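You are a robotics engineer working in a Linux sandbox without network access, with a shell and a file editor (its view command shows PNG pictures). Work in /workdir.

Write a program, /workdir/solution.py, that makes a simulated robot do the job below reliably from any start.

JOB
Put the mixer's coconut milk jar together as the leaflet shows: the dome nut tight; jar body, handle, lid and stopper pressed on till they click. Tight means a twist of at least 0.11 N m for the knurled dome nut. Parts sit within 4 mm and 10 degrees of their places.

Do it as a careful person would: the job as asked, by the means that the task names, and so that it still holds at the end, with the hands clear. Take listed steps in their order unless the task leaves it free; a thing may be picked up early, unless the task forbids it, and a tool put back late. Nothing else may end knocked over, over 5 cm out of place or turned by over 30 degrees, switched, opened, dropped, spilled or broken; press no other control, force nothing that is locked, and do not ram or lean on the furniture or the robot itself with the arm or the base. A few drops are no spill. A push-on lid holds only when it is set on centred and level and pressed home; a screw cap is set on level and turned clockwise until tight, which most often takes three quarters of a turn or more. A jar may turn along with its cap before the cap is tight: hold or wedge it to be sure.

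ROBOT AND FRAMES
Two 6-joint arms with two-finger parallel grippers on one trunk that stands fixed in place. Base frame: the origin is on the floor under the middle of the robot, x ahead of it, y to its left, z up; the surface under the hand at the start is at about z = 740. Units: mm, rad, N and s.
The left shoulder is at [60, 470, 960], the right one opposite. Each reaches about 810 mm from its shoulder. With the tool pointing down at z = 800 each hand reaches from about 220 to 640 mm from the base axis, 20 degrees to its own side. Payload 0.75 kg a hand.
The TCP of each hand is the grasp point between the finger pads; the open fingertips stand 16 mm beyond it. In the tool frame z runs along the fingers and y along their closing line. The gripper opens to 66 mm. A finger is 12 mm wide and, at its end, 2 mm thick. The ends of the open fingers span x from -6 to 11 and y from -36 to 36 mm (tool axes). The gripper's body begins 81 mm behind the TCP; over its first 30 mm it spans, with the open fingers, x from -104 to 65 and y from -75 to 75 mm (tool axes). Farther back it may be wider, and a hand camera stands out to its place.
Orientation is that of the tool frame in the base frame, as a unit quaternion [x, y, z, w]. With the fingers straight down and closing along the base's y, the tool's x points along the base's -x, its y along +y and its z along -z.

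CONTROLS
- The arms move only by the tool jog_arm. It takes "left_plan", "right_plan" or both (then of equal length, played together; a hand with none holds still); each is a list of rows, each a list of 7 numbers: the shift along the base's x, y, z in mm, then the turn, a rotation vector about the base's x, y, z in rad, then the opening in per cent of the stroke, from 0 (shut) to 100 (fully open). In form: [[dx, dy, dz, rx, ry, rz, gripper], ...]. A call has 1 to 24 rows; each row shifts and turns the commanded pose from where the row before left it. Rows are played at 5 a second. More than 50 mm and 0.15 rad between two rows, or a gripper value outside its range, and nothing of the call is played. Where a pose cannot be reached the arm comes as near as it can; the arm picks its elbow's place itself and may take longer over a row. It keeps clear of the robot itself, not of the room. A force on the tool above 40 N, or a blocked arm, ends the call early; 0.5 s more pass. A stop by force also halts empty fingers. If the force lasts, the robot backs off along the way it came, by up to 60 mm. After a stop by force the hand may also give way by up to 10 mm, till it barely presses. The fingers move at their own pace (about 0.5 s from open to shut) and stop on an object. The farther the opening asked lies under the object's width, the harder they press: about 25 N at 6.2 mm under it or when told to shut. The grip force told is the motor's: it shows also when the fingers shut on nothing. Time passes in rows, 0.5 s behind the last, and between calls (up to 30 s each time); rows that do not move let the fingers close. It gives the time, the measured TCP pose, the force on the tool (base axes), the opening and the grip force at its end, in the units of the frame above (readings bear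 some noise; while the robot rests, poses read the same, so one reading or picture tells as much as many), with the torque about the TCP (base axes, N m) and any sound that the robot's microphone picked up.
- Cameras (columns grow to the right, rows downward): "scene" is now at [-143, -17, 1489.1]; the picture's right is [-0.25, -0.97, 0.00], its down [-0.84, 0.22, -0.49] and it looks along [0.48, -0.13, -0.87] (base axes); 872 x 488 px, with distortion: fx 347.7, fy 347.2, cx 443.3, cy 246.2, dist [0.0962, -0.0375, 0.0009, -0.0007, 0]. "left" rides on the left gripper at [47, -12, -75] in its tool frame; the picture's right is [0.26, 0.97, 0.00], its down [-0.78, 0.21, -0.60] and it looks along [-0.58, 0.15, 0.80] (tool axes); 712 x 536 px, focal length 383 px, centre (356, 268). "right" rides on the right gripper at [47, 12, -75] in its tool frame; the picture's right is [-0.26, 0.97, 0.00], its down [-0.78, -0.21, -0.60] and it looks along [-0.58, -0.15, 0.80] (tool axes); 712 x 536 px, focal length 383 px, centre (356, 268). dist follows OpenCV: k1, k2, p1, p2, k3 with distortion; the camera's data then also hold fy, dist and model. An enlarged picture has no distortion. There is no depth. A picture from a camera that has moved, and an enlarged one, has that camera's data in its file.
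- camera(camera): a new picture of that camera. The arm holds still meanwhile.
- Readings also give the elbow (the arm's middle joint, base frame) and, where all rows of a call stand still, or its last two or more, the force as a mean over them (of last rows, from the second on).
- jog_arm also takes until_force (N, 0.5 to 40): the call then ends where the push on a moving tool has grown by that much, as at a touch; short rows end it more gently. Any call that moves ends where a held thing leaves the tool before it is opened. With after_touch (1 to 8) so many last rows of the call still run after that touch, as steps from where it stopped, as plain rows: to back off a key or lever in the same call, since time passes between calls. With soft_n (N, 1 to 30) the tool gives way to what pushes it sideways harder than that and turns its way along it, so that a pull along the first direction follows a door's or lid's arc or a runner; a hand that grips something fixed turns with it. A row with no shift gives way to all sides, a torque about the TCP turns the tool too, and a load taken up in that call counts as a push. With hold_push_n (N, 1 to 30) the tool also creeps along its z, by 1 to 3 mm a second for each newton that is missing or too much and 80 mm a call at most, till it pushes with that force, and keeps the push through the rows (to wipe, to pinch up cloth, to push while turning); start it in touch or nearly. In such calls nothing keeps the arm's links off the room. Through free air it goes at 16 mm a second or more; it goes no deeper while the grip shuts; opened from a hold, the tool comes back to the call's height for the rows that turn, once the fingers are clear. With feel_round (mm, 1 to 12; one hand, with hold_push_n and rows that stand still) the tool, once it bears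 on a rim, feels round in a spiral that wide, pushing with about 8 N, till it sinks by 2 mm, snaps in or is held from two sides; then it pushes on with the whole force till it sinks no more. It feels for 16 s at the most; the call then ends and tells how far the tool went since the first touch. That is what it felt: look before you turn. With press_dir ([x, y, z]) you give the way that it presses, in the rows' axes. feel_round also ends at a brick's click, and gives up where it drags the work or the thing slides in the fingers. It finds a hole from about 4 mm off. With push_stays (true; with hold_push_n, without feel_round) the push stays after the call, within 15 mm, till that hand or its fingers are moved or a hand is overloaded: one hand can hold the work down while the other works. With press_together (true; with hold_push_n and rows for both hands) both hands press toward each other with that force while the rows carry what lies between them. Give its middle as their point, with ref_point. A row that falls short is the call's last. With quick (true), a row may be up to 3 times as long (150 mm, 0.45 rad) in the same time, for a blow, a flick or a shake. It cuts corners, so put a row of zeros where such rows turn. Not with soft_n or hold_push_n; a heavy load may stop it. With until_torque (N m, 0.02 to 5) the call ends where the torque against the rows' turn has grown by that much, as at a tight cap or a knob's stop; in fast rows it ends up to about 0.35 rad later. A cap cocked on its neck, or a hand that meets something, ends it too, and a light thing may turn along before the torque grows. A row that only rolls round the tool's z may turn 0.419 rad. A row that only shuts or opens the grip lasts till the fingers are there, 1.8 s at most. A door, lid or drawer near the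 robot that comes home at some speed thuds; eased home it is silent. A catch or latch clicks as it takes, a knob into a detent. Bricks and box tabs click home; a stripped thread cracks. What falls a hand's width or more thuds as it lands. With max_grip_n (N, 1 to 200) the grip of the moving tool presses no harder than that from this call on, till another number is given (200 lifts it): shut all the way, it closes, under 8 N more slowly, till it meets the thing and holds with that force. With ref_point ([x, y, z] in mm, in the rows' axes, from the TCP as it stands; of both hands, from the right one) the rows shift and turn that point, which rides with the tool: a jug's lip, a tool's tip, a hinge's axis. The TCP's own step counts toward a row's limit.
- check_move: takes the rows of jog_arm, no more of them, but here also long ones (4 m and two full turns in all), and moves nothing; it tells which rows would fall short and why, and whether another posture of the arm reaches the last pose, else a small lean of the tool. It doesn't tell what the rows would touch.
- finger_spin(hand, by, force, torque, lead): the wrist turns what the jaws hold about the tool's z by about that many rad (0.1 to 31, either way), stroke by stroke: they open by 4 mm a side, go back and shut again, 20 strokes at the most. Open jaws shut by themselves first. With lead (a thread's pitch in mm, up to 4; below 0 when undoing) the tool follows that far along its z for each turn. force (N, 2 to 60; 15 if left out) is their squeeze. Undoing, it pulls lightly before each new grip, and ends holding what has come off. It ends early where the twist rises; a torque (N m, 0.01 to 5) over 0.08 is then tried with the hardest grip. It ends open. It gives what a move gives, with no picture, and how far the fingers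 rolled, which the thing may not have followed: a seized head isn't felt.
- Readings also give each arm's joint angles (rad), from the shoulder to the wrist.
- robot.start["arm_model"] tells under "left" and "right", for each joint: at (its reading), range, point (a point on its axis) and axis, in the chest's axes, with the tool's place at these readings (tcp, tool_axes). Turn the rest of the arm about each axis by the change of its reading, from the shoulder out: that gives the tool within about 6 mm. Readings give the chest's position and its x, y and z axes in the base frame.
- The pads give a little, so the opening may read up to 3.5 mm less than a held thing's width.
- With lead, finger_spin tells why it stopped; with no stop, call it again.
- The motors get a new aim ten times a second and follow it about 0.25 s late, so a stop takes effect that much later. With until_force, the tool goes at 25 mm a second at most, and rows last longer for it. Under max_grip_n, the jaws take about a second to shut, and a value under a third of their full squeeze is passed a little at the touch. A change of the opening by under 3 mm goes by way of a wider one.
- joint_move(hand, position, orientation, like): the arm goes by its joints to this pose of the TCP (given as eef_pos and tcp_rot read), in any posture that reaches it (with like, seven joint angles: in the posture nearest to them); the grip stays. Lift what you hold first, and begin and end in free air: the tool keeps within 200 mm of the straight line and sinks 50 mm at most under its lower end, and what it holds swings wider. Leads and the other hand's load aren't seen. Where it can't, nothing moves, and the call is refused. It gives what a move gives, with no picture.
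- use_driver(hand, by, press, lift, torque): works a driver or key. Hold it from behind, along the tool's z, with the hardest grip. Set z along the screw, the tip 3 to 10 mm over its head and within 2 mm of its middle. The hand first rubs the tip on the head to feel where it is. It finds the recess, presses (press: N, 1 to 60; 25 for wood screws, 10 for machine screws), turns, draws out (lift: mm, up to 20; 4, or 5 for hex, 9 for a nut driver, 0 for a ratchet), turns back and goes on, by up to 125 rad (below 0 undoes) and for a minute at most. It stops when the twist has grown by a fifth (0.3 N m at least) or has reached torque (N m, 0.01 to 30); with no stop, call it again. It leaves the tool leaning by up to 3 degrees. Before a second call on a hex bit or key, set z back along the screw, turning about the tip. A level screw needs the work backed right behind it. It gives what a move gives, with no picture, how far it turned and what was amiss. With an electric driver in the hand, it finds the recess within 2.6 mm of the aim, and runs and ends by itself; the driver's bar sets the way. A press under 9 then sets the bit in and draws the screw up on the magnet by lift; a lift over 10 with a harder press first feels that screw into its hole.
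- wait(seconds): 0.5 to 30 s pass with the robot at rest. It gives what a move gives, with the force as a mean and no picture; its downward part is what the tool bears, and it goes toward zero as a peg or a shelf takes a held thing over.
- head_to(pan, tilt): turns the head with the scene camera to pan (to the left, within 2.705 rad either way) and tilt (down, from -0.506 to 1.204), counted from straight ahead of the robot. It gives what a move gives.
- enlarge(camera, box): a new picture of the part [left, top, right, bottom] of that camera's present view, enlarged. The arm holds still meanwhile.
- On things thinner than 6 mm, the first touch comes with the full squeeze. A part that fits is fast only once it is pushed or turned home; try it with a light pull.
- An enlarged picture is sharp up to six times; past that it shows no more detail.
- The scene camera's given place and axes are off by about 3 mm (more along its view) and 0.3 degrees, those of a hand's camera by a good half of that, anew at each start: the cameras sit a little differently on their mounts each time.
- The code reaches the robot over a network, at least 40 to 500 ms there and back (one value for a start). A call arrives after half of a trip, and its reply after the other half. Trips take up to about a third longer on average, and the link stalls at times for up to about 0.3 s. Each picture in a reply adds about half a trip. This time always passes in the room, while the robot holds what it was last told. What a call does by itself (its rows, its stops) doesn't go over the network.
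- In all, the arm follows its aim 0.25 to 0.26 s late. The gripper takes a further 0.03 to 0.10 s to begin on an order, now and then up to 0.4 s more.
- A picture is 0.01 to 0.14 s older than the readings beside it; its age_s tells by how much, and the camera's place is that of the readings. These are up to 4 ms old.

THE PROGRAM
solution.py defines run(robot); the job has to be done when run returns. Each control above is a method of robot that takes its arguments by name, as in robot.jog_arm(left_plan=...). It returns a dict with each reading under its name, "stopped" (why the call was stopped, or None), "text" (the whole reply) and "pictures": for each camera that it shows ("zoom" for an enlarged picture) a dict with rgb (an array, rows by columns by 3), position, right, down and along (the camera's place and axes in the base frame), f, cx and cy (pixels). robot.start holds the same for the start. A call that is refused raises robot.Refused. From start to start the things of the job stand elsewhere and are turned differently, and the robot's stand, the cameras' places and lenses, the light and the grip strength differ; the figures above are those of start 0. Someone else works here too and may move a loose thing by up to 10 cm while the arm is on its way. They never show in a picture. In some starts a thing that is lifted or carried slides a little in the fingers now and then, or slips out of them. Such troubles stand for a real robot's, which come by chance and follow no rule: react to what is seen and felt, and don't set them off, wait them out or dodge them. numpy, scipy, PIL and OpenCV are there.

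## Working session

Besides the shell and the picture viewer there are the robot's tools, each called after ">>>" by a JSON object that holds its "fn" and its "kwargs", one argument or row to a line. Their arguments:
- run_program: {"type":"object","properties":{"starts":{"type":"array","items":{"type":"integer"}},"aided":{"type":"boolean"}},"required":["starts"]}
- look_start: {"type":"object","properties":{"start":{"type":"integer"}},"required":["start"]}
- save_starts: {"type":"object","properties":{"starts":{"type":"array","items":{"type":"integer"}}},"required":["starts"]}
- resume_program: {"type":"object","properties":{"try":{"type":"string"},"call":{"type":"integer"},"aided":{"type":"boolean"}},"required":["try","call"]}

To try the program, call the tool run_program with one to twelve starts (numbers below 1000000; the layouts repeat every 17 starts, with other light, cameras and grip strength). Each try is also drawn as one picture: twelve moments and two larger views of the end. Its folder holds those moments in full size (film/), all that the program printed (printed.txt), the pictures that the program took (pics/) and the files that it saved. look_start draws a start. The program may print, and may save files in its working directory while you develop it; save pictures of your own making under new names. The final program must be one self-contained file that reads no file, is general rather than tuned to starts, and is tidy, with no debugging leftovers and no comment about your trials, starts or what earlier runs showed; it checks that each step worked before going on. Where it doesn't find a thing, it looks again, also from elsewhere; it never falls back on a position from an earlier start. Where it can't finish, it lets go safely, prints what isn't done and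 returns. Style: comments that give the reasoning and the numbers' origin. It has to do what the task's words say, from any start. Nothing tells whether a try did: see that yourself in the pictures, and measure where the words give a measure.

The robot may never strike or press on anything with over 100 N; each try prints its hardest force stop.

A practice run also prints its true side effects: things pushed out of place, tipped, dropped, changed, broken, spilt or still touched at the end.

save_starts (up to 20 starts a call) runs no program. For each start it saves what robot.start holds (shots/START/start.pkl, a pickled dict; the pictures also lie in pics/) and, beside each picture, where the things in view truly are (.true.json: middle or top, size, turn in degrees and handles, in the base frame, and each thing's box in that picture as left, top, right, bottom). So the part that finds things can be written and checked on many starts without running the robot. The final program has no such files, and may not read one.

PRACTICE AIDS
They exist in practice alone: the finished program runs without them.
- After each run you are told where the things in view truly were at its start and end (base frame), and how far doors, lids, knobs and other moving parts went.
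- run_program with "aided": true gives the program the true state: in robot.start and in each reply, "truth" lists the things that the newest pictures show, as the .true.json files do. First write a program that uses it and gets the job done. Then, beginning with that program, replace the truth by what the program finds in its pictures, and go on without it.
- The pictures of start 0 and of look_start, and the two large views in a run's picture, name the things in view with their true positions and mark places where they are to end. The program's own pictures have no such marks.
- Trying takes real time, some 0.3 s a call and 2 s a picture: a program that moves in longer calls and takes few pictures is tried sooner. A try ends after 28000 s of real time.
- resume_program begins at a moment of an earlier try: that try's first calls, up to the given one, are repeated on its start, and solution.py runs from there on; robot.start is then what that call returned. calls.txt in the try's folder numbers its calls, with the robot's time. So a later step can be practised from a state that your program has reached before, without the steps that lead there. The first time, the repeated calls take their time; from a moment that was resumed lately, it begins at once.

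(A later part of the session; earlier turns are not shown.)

```bash
cd /workdir/dev; cat base.py dbg.py sfit.py g1.py g3.py g4.py e3.py; cat ../mont.py ../survey.py; python3 ../survey.py | head -60
```

```text
import numpy as np, pickle, cv2, time, os
from scipy.spatial.transform import Rotation as Rot
np.set_printoptions(precision=2,suppress=True,linewidth=200)
class Log:
    def __init__(s,robot):
        s.r=robot; s.start=robot.start; s.Refused=robot.Refused; s.log=[('start',{},s.strip(robot.start))]; s.last=robot.start
    def strip(s,d):
        d=dict(d); d['pictures']={c:{k:v for k,v in p.items() if k!='rgb'} for c,p in d.get('pictures',{}).items()}; return d
    def __getattr__(s,n):
        def f(**k):
            r=getattr(s.r,n)(**k); s.log.append((n,k,s.strip(r)))
            if 'left_eef_pos' in r: s.last=r
            return r
        return f
    def save(s): pickle.dump(s.log,open('log.pkl','wb'))
def pose(r,h): return np.array(r[h+'_eef_pos']),Rot.from_quat(r[h+'_tcp_rot'])
DOWN=Rot.from_quat([0,1,0,0])
def ori(yaw=0,lean=0,side=0):
    "yaw about z; lean>0: fingers point outward (away from the camera side)"
    return Rot.from_euler('z',yaw,degrees=True)*Rot.from_euler('y',-lean,degrees=True)*Rot.from_euler('x',side,degrees=True)*DOWN
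def jog(rb,h,dp,dr=(0,0,0),g=100,step=30,rs=0.12,still=0,**k):
    dp=np.array(dp,float);dr=np.array(dr,float)
    n=int(max(1,np.ceil(np.linalg.norm(dp)/step),np.ceil(np.linalg.norm(dr)/rs)))
    rows=[[*map(float,dp/n),*map(float,dr/n),g]]*n+[[0,0,0,0,0,0,g]]*still
    while rows:
        r=rb.jog_arm(**{h+'_plan':rows[:24]},**k); rows=rows[24:]
        if r['stopped']: print('STOP',r['stopped']); break
    return r
def goto(rb,h,p,R,g=100,it=1,**k):
    for i in range(it):
        p0,R0=pose(rb.last,h)
        r=jog(rb,h,np.array(p)-p0,(R*R0.inv()).as_rotvec(),g,**k)
    return r
def show(r,h,tag=''):
    p,R=pose(r,h)
    print(tag,r['clock'],p,np.degrees((R*DOWN.inv()).as_rotvec()),'q',np.array(r[h+'_joint angles'])[[0,1,3,4,5,6]]*1000,'F',np.array(r[h+'_contact_force']),'T',np.array(r[h+'_wrist_torque']),r[h+'_grip_width'],r[h+'_gripper_force'],r['stopped'])
def truth(r): return {t['name']:t for t in r['truth']}
def run(robot):
    rb=Log(robot)
    try: main(rb)
    finally: rb.save()
CAM={'right':(np.array([47,12,-75.]),np.array([-0.58,-0.15,0.80])),'left':(np.array([47,-12,-75.]),np.array([-0.58,0.15,0.80]))}
def proj(p,X):
    d=np.array(X,float)-p['position']; x=d@p['right']/(d@p['along']); y=d@p['down']/(d@p['along'])
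    if 'dist' in p:
        k=p['dist']; r2=x*x+y*y; s=1+k[0]*r2+k[1]*r2*r2; x*=s;y*=s
    return p['f']*x+p['cx'],p['f']*y+p['cy']
def view(rb,h,P,yaw,lean,d,half,safe=930):
    R=ori(yaw,lean); c,a=CAM[h]
    u=-c/np.linalg.norm(c)
    tcp=np.array(P,float)-R.apply(u)*(d-np.linalg.norm(c))
    p0,R0=pose(rb.last,h)
    if np.linalg.norm(p0[:2]-tcp[:2])>30:
        if p0[2]<safe-10: goto(rb,h,[p0[0],p0[1],safe],R0)
        goto(rb,h,[tcp[0],tcp[1],max(safe,tcp[2])],R)
    goto(rb,h,tcp,R)
    p=rb.camera(camera=h)['pictures'][h]
    u,v=proj(p,P)
    b=[int(max(0,u-half*1.33)),int(max(0,v-half)),int(min(712,u+half*1.33)),int(min(536,v+half))]
    rb.enlarge(camera=h,box=b)
    print(len(rb.log)-1,h,P,yaw,lean,tcp,pose(rb.last,h)[0])
import json,glob,pickle,os
def load_pic(path,camera=None):
    d=json.load(open(path[:-4]+'.json')); d['rgb']=cv2.imread(path)[:,:,::-1].copy()
    if camera is None: camera=Thing('cam',[],camera_pose(d))
    return Picture(d,camera)
def draw(pic,things,scene,scale=1,crop=None,spacing=5):
    e=Edges(pic,things,scene,spacing); im=pic.rgb[:,:,::-1].copy()
    px=pic.project(e.in_camera()) if len(e.local) else np.zeros((0,2))
    if crop is not None:
        x0,y0,x1,y1=[int(v) for v in crop]; x0=max(x0,0);y0=max(y0,0); im=im[y0:y1,x0:x1]; px=px-[x0,y0]
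    im=cv2.resize(im,None,fx=scale,fy=scale,interpolation=cv2.INTER_CUBIC)
    for p,c,a in zip(px,e.crease,e.any_step):
        q=((p+0.5)*scale-0.5)*16
        cv2.circle(im,(int(q[0]),int(q[1])),14,(0,255,255) if c else ((255,0,255) if a else (0,0,255)),-1,cv2.LINE_AA,4)
    return im
def tile(ims,cols,path,scale=1):
    ims=[cv2.resize(i,None,fx=scale,fy=scale,interpolation=cv2.INTER_AREA) for i in ims]
    h=max(i.shape[0] for i in ims);w=max(i.shape[1] for i in ims);rows=(len(ims)+cols-1)//cols
    M=np.zeros((h*rows,w*cols,3),np.uint8)
    for k,i in enumerate(ims): M[k//cols*h:k//cols*h+i.shape[0],k%cols*w:k%cols*w+i.shape[1]]=i
    cv2.imwrite(path,M)
np.set_printoptions(precision=2,suppress=True,linewidth=200)
# offline: joint fit of poses and shape parameters
from scipy.spatial import cKDTree
def shape_fit(views,G,names,shapes,kind,priors,reaches,sig=2.0,G0=None):
    """views: list of (pictures, things, scene); kind(thing)->shape key"""
    G0=G0 or dict(G); free=list(priors); slot={t:slice(6*k,6*k+6) for k,t in enumerate(free)}; n=6*len(free); N=n+len(names)
    allthings=set(t for v in views for t in list(v[1])+list(v[2]))
    for reach in reaches:
        S=shapes(G)
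        for t in allthings: t.solids=S[kind(t)]
        eps=0.02; SP=[]
        for nm in names:
            S2=shapes({**G,nm:G[nm]+eps}); ch={}
            for k in S:
                sg=lambda L:np.concatenate([np.r_[s.a.ravel(),s.at] if isinstance(s,Lathe) else np.r_[s.corners.ravel(),s.rounding] for s in L])
                if not np.array_equal(sg(S[k]),sg(S2[k])): ch[k]=S2[k]
            SP.append(ch)
        H=np.zeros((N,N));g=np.zeros(N);ss=0;sw=0
        for t in free:
            K=np.linalg.inv(priors[t][1]); H[slot[t],slot[t]]=K; g[slot[t]]=K@step_between(t.pose,priors[t][0])
        for i,nm in enumerate(names): H[n+i,n+i]=1/sig**2; g[n+i]=(G0[nm]-G[nm])/sig**2
        for pics,things,scene in views:
          for p in pics:
            e=Edges(p,things,scene)
            if not len(e.local): continue
            target,found=e.search(reach,float(np.clip(np.round(reach/5),1,4)))
            J,miss=_edge_equations(e,target,slot,N); px=p.project(e.in_camera())
            for k,t in enumerate(things):
                rows=np.flatnonzero(e.owner==k)
                if not len(rows): continue
                T=inv(p.camera.pose)@t.world(); eye=inv(T)[:3,3]
                steps=[7*max(norm(apply(T,s.centre)),60)/p.f for s in t.solids]
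                for i,ch in enumerate(SP):
                    if kind(t) in ch:
                        pts=np.vstack([s.edges(eye,st)[0] for s,st in zip(ch[kind(t)],steps)])
                        d,j=cKDTree(pts).query(e.local[rows]); ok=d<8*eps
                        J[rows,n+i]=ok*np.sum((p.project(apply(T,pts[j]))-px[rows])*e.normal[rows],axis=1)/eps
            w=e.weight*found/(1+(miss/(reach/2.5))**2)**2/max(3,reach/2)**2
            H+=J.T@(J*w[:,None]);g+=J.T@(w*miss);ss+=w@miss**2;sw+=w.sum()
        st=np.linalg.solve(H,g)
        for t in free: t.pose=moved(t.pose,st[slot[t]])
        for i,nm in enumerate(names): G[nm]=G[nm]+float(st[n+i])
        print('reach',reach,'rms',np.sqrt(ss/sw),'w',sw*max(3,reach/2)**2,flush=True)
    sd=np.sqrt(np.diag(np.linalg.inv(H)))[n:]
    S=shapes(G)
    for t in allthings: t.solids=S[kind(t)]
    print(', '.join('%s=%.2f(%.2f)'%(nm,G[nm],s) for nm,s in zip(names,sd)))
def cov(*s): return np.diag(np.array(s,float)**2)
MOUNT={h:pose([47.2,12.5*s,-75],(lambda M:(lambda U:U[0]@U[2])(np.linalg.svd(M)))(np.array([[-.2563*s,-.7758,-.5765],[.9666,-.206*s,-.1526*s],[0,-.5964,.8027]]))) for h,s in(('right',1),('left',-1))}
def readings_before(log,i):
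    while 'left_eef_pos' not in log[i][2]: i-=1
    return log[i][2]
def run_pics(d):
    "[(path, readings before, key, log index)] in order"
    L=pickle.load(open(d+'/log.pkl','rb')); files=sorted(f for f in glob.glob(d+'/pics/*.png') if not os.path.basename(f).startswith('000'))
    out=[]
    for i,(n,k,r) in enumerate(L):
        if n in('camera','enlarge'): out.append((files[len(out)],readings_before(L,i),k['camera'],i))
    return out
def aim(camera,pic,shift):
    a=np.array([shift[1],-shift[0],0])/pic.f
    camera.pose=camera.pose@pose(R=rot(a))
def tool_of(r,h): return pose(r[h+'_eef_pos'],Rotation.from_quat(r[h+'_tcp_rot']).as_matrix())
for f in ['s10_geom','s20_solids','s40_vision','dbg','gfit_shapes']: exec(open(f'/workdir/dev/{f}.py').read())
S=shapes(G)
P=lambda x,y,z,yaw:pose([x,y,z],rot(EZ*yaw*DEG))
W={'foot':P(456,-72,740,-103),'bush':P(328,-251,759,-86),'beater4':P(338,-380,759,-86),'spacer':P(393,-246,759,-86),'beater2':P(417,-375,759,-86),'gasket':P(503,-367,752,0),'sleeve':P(534,298,752,0),'nut':P(282,-247,752,0),'body':P(520,153,752,-97)@pose([-10.5,0,0]),'lid':P(392,292,752,0),'stopper':P(474,-250,752,0),'small board':P(433,-318,740,-86),'large board':P(458,217,740,-97),
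'handle':pose([355,-30,755],rot(EZ*(-164+180)*DEG)@rot(EY*59*DEG)@rot(EZ*np.pi))@pose([-26,0,-43])}
TH={n:Thing(n,S[n],W[n]) for n in W}
if __name__=='__main__':
    import time
    ims=[]
    for k in [9,10,13,15,18,19]:
        p=load_pic(f'../runs/004_start0/pics/{k:03d}_zoom.png'); t=time.time()
        A=list(TH.values())
        q,c=fit([p],A,A,{p.camera:(p.camera.pose.copy(),np.diag([3,3,3,.005,.005,.005])**2)},(20,12,7,4))
        print(time.time()-t,{t.name:np.round(v,2) for t,v in q.items() if v[1]>0})
        ims.append(draw(p,A,A))
    tile(ims,2,'../pics/a.png')
exec(open('/workdir/dev/g1.py').read().split("if __name__")[0]); exec(open('/workdir/dev/sfit.py').read())
FS=fshapes(GF)
allshapes=lambda G:{**shapes(G),**FS}
views=[];pri={};info=[]
A=list(TH.values())
for t in A:
    pri[t]=(t.pose.copy(),cov(1,1,.05,.001,.001,.02) if t.name!='handle' else cov(2,2,2,.03,.03,.03))
cam=None
for k in range(9,21):
    p=load_pic(f'../runs/004_start0/pics/{k:03d}_zoom.png',cam); cam=p.camera; views.append(([p],A,A))
pri[cam]=(cam.pose.copy(),cov(3,3,3,.005,.005,.005))
fit([v[0][0] for v in views[:3]],A,A,{cam:pri[cam]},(20,12,7))
def mount_of(path,h,w):
    c=Thing('c',[],MOUNT[h].copy()); p=load_pic(path,c); F=[Thing(s,FS[s][:1],pose([0,s*w/2,0])) for s in(1,-1)]
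    fit([p],F,F,{c:(c.pose.copy(),cov(1.5,1.5,1.5,.002,.002,.002))},(20,12,7,4,3)); return c.pose
mounts={h:mount_of(f'../runs/006_start0/pics/000_{h}.png',h,66) for h in MOUNT}
R=run_pics('../runs/006_start0')
for (p1,r,h,i),(p2,_,_,_) in zip(R[::2],R[1::2]):
    a=load_pic(p1); c=a.camera; b=load_pic(p2,c); c0=c.pose.copy()
    F=[Thing(s,FS[s],inv(mounts[h])@pose([0,s*33,0]),c) for s in(1,-1)]
    sh,m=best_shift(a,A,A+F,50); aim(c,a,sh)
    pr={c:(c0,cov(10,10,10,.06,.06,.06))}
    q,_=fit([a],A,A+F,pr,(30,20,20,12,12,7,4))
    print(p1[-14:],sh,round(m,2),step_between(c0,c.pose)*[1,1,1,57.3,57.3,57.3],sum(v[0]*v[1] for v in q.values())/sum(v[1] for v in q.values()))
    pri.update(pr); views.append(([a,b],A,A+F))
names=[k for k in G if k not in('bH','sH','hH','gH','k0')]
shape_fit(views,G,names,allshapes,lambda t:t.name,pri,[12,12,7,7,7,4,4,4])
print({k:round(v,1) for k,v in G.items()})
for t in A: print(t.name,step_between(pri[t][0],t.pose)*[1,1,1,57.3,57.3,57.3])
pickle.dump((G,{t.name:t.pose for t in A},[v[0][0].camera.pose for v in views]),open('g3.pkl','wb'))
ims=[draw(v[0][1],v[1],v[2]) for v in views[12:]]
tile(ims[:9],3,'../pics/a.png',.9);tile([ims[i] for i in(10,13,15,16,17,18,19,20,21)],3,'../pics/b.png',.9)
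exec(open('/workdir/dev/g1.py').read().split("if __name__")[0])
for f in ['sfit','s30_kin']: exec(open(f'/workdir/dev/{f}.py').read())
import sys
FS=fshapes(GF)
for n,T in pickle.load(open('g3.pkl','rb'))[1].items(): TH[n].pose=T
def mount_of(path,h,w):
    c=Thing('c',[],MOUNT[h].copy()); p=load_pic(path,c); F=[Thing(s,FS[s][:1],pose([0,s*w/2,0])) for s in(1,-1)]
    fit([p],F,F,{c:(c.pose.copy(),cov(1.5,1.5,1.5,.002,.002,.002))},(20,12,7,4,3)); return c.pose
d=sys.argv[1]
A=[t for t in TH.values() if not(d=='007_start0' and t.name=='foot')]
mounts={h:mount_of(f'../runs/{d}/pics/000_{h}.png',h,66) for h in MOUNT}
out=[]
for p1,r,h,i in run_pics('../runs/'+d):
    a=load_pic(p1); c=a.camera; c0=c.pose.copy(); w=r[h+'_grip_width']
    if w<60 or 'zoom' in p1: continue
    F=[Thing(s,FS[s],inv(mounts[h])@pose([0,s*w/2,0]),c) for s in(1,-1)]
    sh,m=best_shift(a,A,A+F,50); aim(c,a,sh)
    q,C=fit([a],A,A+F,{c:(c0,cov(10,10,10,.06,.06,.06))},(30,20,20,12,7,4,3))
    ag=sum(v[0]*v[1] for v in q.values())/max(1,sum(v[1] for v in q.values()))
    # reported tool pose at picture time
    Tt=c.pose@inv(mounts[h]); q0=np.array(r[h+'_joint angles'])[[0,1,3,4,5,6]]
    out.append(dict(h=h,q=q0,T=Tt,cam=c.pose,c0=c0,C=C[c],ag=ag,r=r,i=i))
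    dq=wrap(inverse(SIDE[h],Tt)-q0)
    print(i,h[0],'%.2f'%ag,'q',q0,'dq',(dq*1000).round(),'err',step_between(tool_of(r,h),Tt)*[1,1,1,57.3,57.3,57.3],'sd',np.sqrt(np.diag(C[c]))[[0,3]]*[1,57.3],flush=True)
pickle.dump(out,open(f'cal_{d}.pkl','wb'))
def main(rb):
    T={k:np.array(t['centre']) for k,t in truth(rb.start).items()}
    jog(rb,'left',[-20,350,0])
    rng=np.random.default_rng(1)
    for h in ('right','left'):
        s=1 if h=='right' else -1
        goto(rb,h,[400,-200*s,930],ori(30*s))
        for g in ([0,25,55,100] if h=='right' else [0,50,100]):
            r=jog(rb,h,[0,0,0],g=g,still=3); rb.camera(camera=h); show(r,h,len(rb.log)-1)
        for i in range(16 if h=='right' else 10):
            if h=='right': p=[rng.uniform(280,480),rng.uniform(-420,-120),rng.uniform(860,960)]
            else: p=[rng.uniform(280,400),rng.uniform(60,250),rng.uniform(900,960)]
            F=np.array([420,-200 if h=='right' else 130])
            yaw=rng.uniform(-70,130)*s
            R=ori(yaw,rng.uniform(-15,10),rng.uniform(-15,15))
            R=Rot.from_rotvec(np.array([np.sin(0.6*s),-np.cos(0.6),0])*np.radians(rng.uniform(0,20)))*R
            r=goto(rb,h,p,R); rb.camera(camera=h); show(r,h,len(rb.log)-1)
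            if i in (3,8):
                for d in ([12,0,0,0,0,0],[-12,0,0,0,0,0],[0,0,0,0,0,.15],[0,0,0,0,0,-.15],[0,0,0,.1,0,0],[0,0,0,-.1,0,0]):
                    d=np.array(d,float)
                    jog(rb,h,d[:3],d[3:]); r=jog(rb,h,-d[:3],-d[3:]); rb.camera(camera=h); show(r,h,' %d'%(len(rb.log)-1))
                    if h=='left' and d[5]<0: break
        goto(rb,h,[280,-450*s,1000],ori(0))
import sys
from PIL import Image, ImageDraw
def mont(files,out,cols=2,scale=1.0):
    ims=[Image.open(f).convert('RGB') for f in files]
    w=int(max(i.width for i in ims)*scale);h=int(max(i.height for i in ims)*scale)
    rows=(len(ims)+cols-1)//cols
    M=Image.new('RGB',(w*cols,h*rows))
    for k,i in enumerate(ims):
        i=i.resize((int(i.width*scale),int(i.height*scale)),Image.LANCZOS)
        ImageDraw.Draw(i).text((3,3),'/'.join(files[k].split('/')[-3:]),fill=(255,255,0))
        M.paste(i,((k%cols)*w,(k//cols)*h))
    M.save(out)
if __name__=='__main__':
    mont(sys.argv[4:],sys.argv[1],int(sys.argv[2]),float(sys.argv[3]))
import json,pickle,numpy as np
for s in range(17):
    T={}
    for c in ['left','right','scene']:
        for t in json.load(open(f'shots/{s}/pics/000_{c}.true.json'))['things']: T[t['name']]=t
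    d=pickle.load(open(f'shots/{s}/start.pkl','rb'))
    print('---',s,d['left_eef_pos'],d['right_eef_pos'],d['head pan, tilt'],d['chest position'], d['pictures']['scene']['f'], d['pictures']['left']['f'])
    for n,t in sorted(T.items()): print('  %-20s'%n,t['centre'],t['size'],t['yaw'],t['tilt'],t['foot_top_z'])Traceback (most recent call last):
  File "/workdir/dev/../survey.py", line 5, in <module>
    for t in json.load(open(f'shots/{s}/pics/000_{c}.true.json'))['things']: T[t['name']]=t
                       ~~~~^^^^^^^^^^^^^^^^^^^^^^^^^^^^^^^^^^^^^
FileNotFoundError: [Errno 2] No such file or directory: 'shots/0/pics/000_left.true.json'
```

View /workdir/start0/pics/000_scene.png

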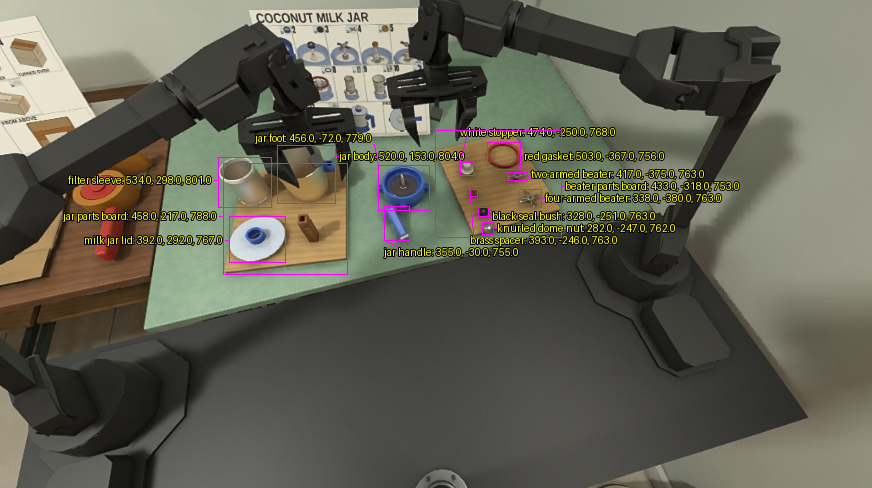

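```bash
cd /workdir; python3 - <<'E'
import json,pickle,numpy as np
short={'jar foot':'foot','jar body':'body','filter sleeve':'sleeve','milk jar lid':'lid','white stopper':'stop','red gasket':'gask','knurled dome nut':'nut','jar handle':'hand','beater parts board':'SB','jar parts board':'LB'}
for s in range(17):
    T={}
    for c in ['left','right','scene']:
        for t in json.load(open(f'shots/{s}/pics/000_{c}.true.json'))['things']: T[t['name']]=t
    print(s,' | '.join('%s %d,%d,%d y%d t%d'%(v,*T[k]['centre'],T[k]['yaw'],T[k]['tilt']) if k in T else v+' -' for k,v in short.items()))
print(json.load(open(f'shots/0/pics/000_scene.true.json'))['things'][:3])
E
ls pics | head -50; ls runs/004_start0/pics runs/002_start1/pics
```

```text
0 foot 456,-72,779 y-103 t0 | body 520,153,804 y-97 t0 | sleeve 534,298,801 y103 t0 | lid 392,292,767 y-97 t0 | stop 474,-250,768 y-171 t0 | gask 503,-367,756 y-108 t0 | nut 282,-247,762 y-24 t0 | hand 355,-30,755 y-164 t59 | SB 433,-318,753 y-86 t0 | LB 458,217,788 y-97 t0
1 foot 476,-47,779 y-91 t0 | body 506,353,799 y-157 t8 | sleeve 323,110,801 y-59 t0 | lid 320,266,767 y178 t0 | stop 479,-481,755 y144 t119 | gask 335,-142,744 y79 t0 | nut 582,-81,750 y82 t0 | hand 629,197,751 y90 t90 | SB 438,-315,753 y-90 t0 | LB 411,179,788 y-93 t0
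2 foot 361,-80,779 y-106 t0 | body 555,109,804 y116 t0 | sleeve 501,348,795 y135 t12 | lid 361,208,767 y98 t0 | stop 624,-102,756 y77 t0 | gask 536,-416,756 y146 t0 | nut 470,-154,752 y-4 t86 | hand 487,-2,755 y-22 t59 | SB 412,-335,753 y-88 t0 | LB 438,180,788 y-90 t0
3 foot 423,-125,779 y1 t0 | body 608,77,804 y155 t0 | sleeve 627,240,801 y-24 t0 | lid 469,264,767 y-97 t0 | stop 635,-64,756 y-132 t0 | gask 646,-438,754 y23 t13 | nut 547,-449,762 y-49 t0 | hand 386,9,763 y100 t90 | SB 500,-341,753 y-95 t0 | LB 501,144,788 y-88 t0
4 foot 443,-120,779 y85 t0 | body 591,64,804 y-111 t0 | sleeve 613,218,801 y-54 t0 | lid 458,245,767 y82 t0 | stop 656,-86,756 y-83 t0 | gask 636,-477,752 y12 t9 | nut 657,-339,750 y83 t0 | hand 554,-177,755 y86 t59 | SB 477,-372,753 y-86 t0 | LB 470,134,788 y-88 t0
5 foot 421,-101,779 y180 t0 | body 489,119,804 y-91 t0 | sleeve 611,223,789 y161 t0 | lid 364,340,763 y-79 t9 | stop 617,-175,756 y-172 t0 | gask 527,-346,756 y-50 t0 | nut 312,-159,750 y-25 t0 | hand 576,51,762 y-56 t48 | SB 458,-330,753 y-86 t0 | LB 420,176,788 y-91 t0
6 foot 354,-227,779 y-70 t0 | body 492,-29,804 y-77 t0 | sleeve 529,167,796 y-14 t13 | lid 369,162,767 y61 t0 | stop 555,-341,755 y105 t119 | gask 536,-578,756 y-13 t0 | nut 575,-277,750 y-139 t0 | hand 334,-24,763 y-31 t90 | SB 407,-505,753 y-69 t0 | LB 371,44,788 y-93 t0
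7 foot 469,-154,779 y-78 t0 | body 463,40,804 y-111 t0 | sleeve 529,289,795 y100 t11 | lid 385,242,767 y-76 t0 | stop 570,-263,756 y157 t0 | gask 492,-373,756 y-175 t0 | nut 573,-474,750 y150 t180 | hand 351,28,763 y-174 t90 | SB 388,-365,753 y-90 t0 | LB 380,128,788 y-88 t0
8 foot 372,-122,779 y171 t0 | body 563,150,804 y-16 t0 | sleeve 590,282,796 y-92 t14 | lid 371,224,767 y-93 t0 | stop 363,-489,756 y54 t0 | gask 564,-288,756 y166 t0 | nut 550,-171,750 y-98 t0 | hand 575,-65,751 y-76 t90 | SB 423,-339,753 y-89 t0 | LB 443,155,788 y-93 t0
9 foot 438,-65,779 y-90 t0 | body 475,86,804 y3 t0 | sleeve 522,273,801 y-27 t0 | lid 344,331,763 y-168 t9 | stop 316,-185,757 y19 t5 | gask 409,-450,752 y10 t10 | nut 537,-207,762 y15 t0 | hand 341,212,763 y-176 t90 | SB 411,-304,753 y-80 t0 | LB 420,165,788 y-93 t0
10 foot 590,-200,779 y80 t0 | body 556,1,804 y176 t0 | sleeve 600,201,795 y43 t12 | lid 429,184,765 y34 t11 | stop 375,-301,756 y156 t0 | gask 631,-399,754 y103 t13 | nut 464,-152,750 y147 t0 | hand 367,-2,763 y-172 t90 | SB 498,-502,753 y-83 t0 | LB 474,37,788 y-90 t0
11 foot 468,-75,779 y-90 t0 | body 569,179,804 y-172 t0 | sleeve 491,340,796 y-60 t14 | lid 353,333,764 y-103 t10 | stop 608,-242,755 y-46 t119 | gask 572,-362,756 y117 t0 | nut 364,-102,750 y147 t0 | hand 425,7,753 y118 t84 | SB 433,-359,753 y-80 t0 | LB 438,180,788 y-90 t0
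12 foot 479,-115,779 y-93 t0 | body 555,81,804 y20 t0 | sleeve 608,250,797 y176 t15 | lid 462,335,762 y77 t7 | stop 611,-70,756 y99 t0 | gask 481,-561,751 y-90 t9 | nut 349,-214,750 y-84 t0 | hand 310,167,763 y14 t90 | SB 451,-409,753 y-92 t0 | LB 439,157,788 y-88 t0
13 foot 374,-139,779 y-144 t0 | body 504,79,804 y97 t0 | sleeve 507,303,796 y-161 t13 | lid 345,268,766 y122 t13 | stop 517,-196,756 y-90 t0 | gask 450,-319,756 y-53 t0 | nut 571,-340,750 y-27 t0 | hand 306,-1,795 y-31 t0 | SB 389,-371,753 y-90 t0 | LB 417,132,788 y-86 t0
14 foot 465,-181,779 y-10 t0 | body 492,14,804 y162 t0 | sleeve 474,260,789 y-120 t0 | lid 324,223,766 y-167 t13 | stop 415,-435,768 y-95 t0 | gask 489,-542,754 y-39 t13 | nut 502,-448,762 y6 t0 | hand 279,-187,755 y131 t59 | SB 388,-415,753 y-90 t0 | LB 365,84,788 y-89 t0
15 foot 540,-114,779 y-120 t0 | body 625,134,804 y76 t0 | sleeve 635,301,795 y-180 t10 | lid 445,261,767 y-121 t0 | stop 399,-92,756 y-75 t0 | gask 576,-498,752 y-127 t10 | nut 563,-252,762 y-175 t0 | hand 422,-3,762 y-146 t48 | SB 469,-352,753 y-92 t0 | LB 489,132,788 y-88 t0
16 foot 528,-188,779 y-94 t0 | body 515,41,804 y-84 t0 | sleeve 491,217,801 y-160 t0 | lid 347,247,762 y117 t8 | stop 569,-562,756 y-59 t0 | gask 394,-269,751 y-88 t8 | nut 344,-137,750 y-127 t0 | hand 324,124,763 y-127 t90 | SB 473,-422,753 y-88 t0 | LB 440,89,788 y-84 t0
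[{'name': 'jar foot', 'centre': [456.0, -72.0, 779.0], 'size': [132.0, 132.0, 78.0], 'yaw': -103.0, 'tilt': 0, 'foot_top_z': [740.0, 818.0], 'box': [378, 165, 429, 210]}, {'name': 'black seal bush', 'centre': [328.0, -251.0, 763.0], 'size': [25.0, 25.0, 9.0], 'yaw': -86.0, 'tilt': 0, 'foot_top_z': [759.0, 768.0], 'box': [478, 207, 488, 216]}, {'name': 'four-armed beater', 'centre': [338.0, -380.0, 763.0], 'size': [59.0, 59.0, 8.0], 'yaw': -86.0, 'tilt': 0, 'foot_top_z': [759.0, 767.0], 'box': [519, 189, 541, 207]}]
a.png
b.png
c.png
m0.png
m1.png
m2.png
runs/002_start1/pics:
000_left.json
000_left.png
000_right.json
000_right.png
000_scene.json
000_scene.png

runs/004_start0/pics:
000_left.json
000_left.png
000_right.json
000_right.png
000_scene.json
000_scene.png
003_scene.json
003_scene.png
004_zoom.json
004_zoom.png
005_zoom.json
005_zoom.png
006_zoom.json
006_zoom.png
007_zoom.json
007_zoom.png
008_zoom.json
008_zoom.png
009_zoom.json
009_zoom.png
010_zoom.json
010_zoom.png
011_zoom.json
011_zoom.png
012_zoom.json
012_zoom.png
013_zoom.json
013_zoom.png
014_zoom.json
014_zoom.png
015_zoom.json
015_zoom.png
016_zoom.json
016_zoom.png
017_zoom.json
017_zoom.png
018_zoom.json
018_zoom.png
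019_zoom.json
019_zoom.png
020_zoom.json
020_zoom.png
```

```bash
cd /workdir; python3 mont.py pics/m0.png 3 0.75 runs/004_start0/pics/00[3-9]_*.png runs/004_start0/pics/01[0-9]_*.png runs/004_start0/pics/020_*.png
```

```text
(no output)
```

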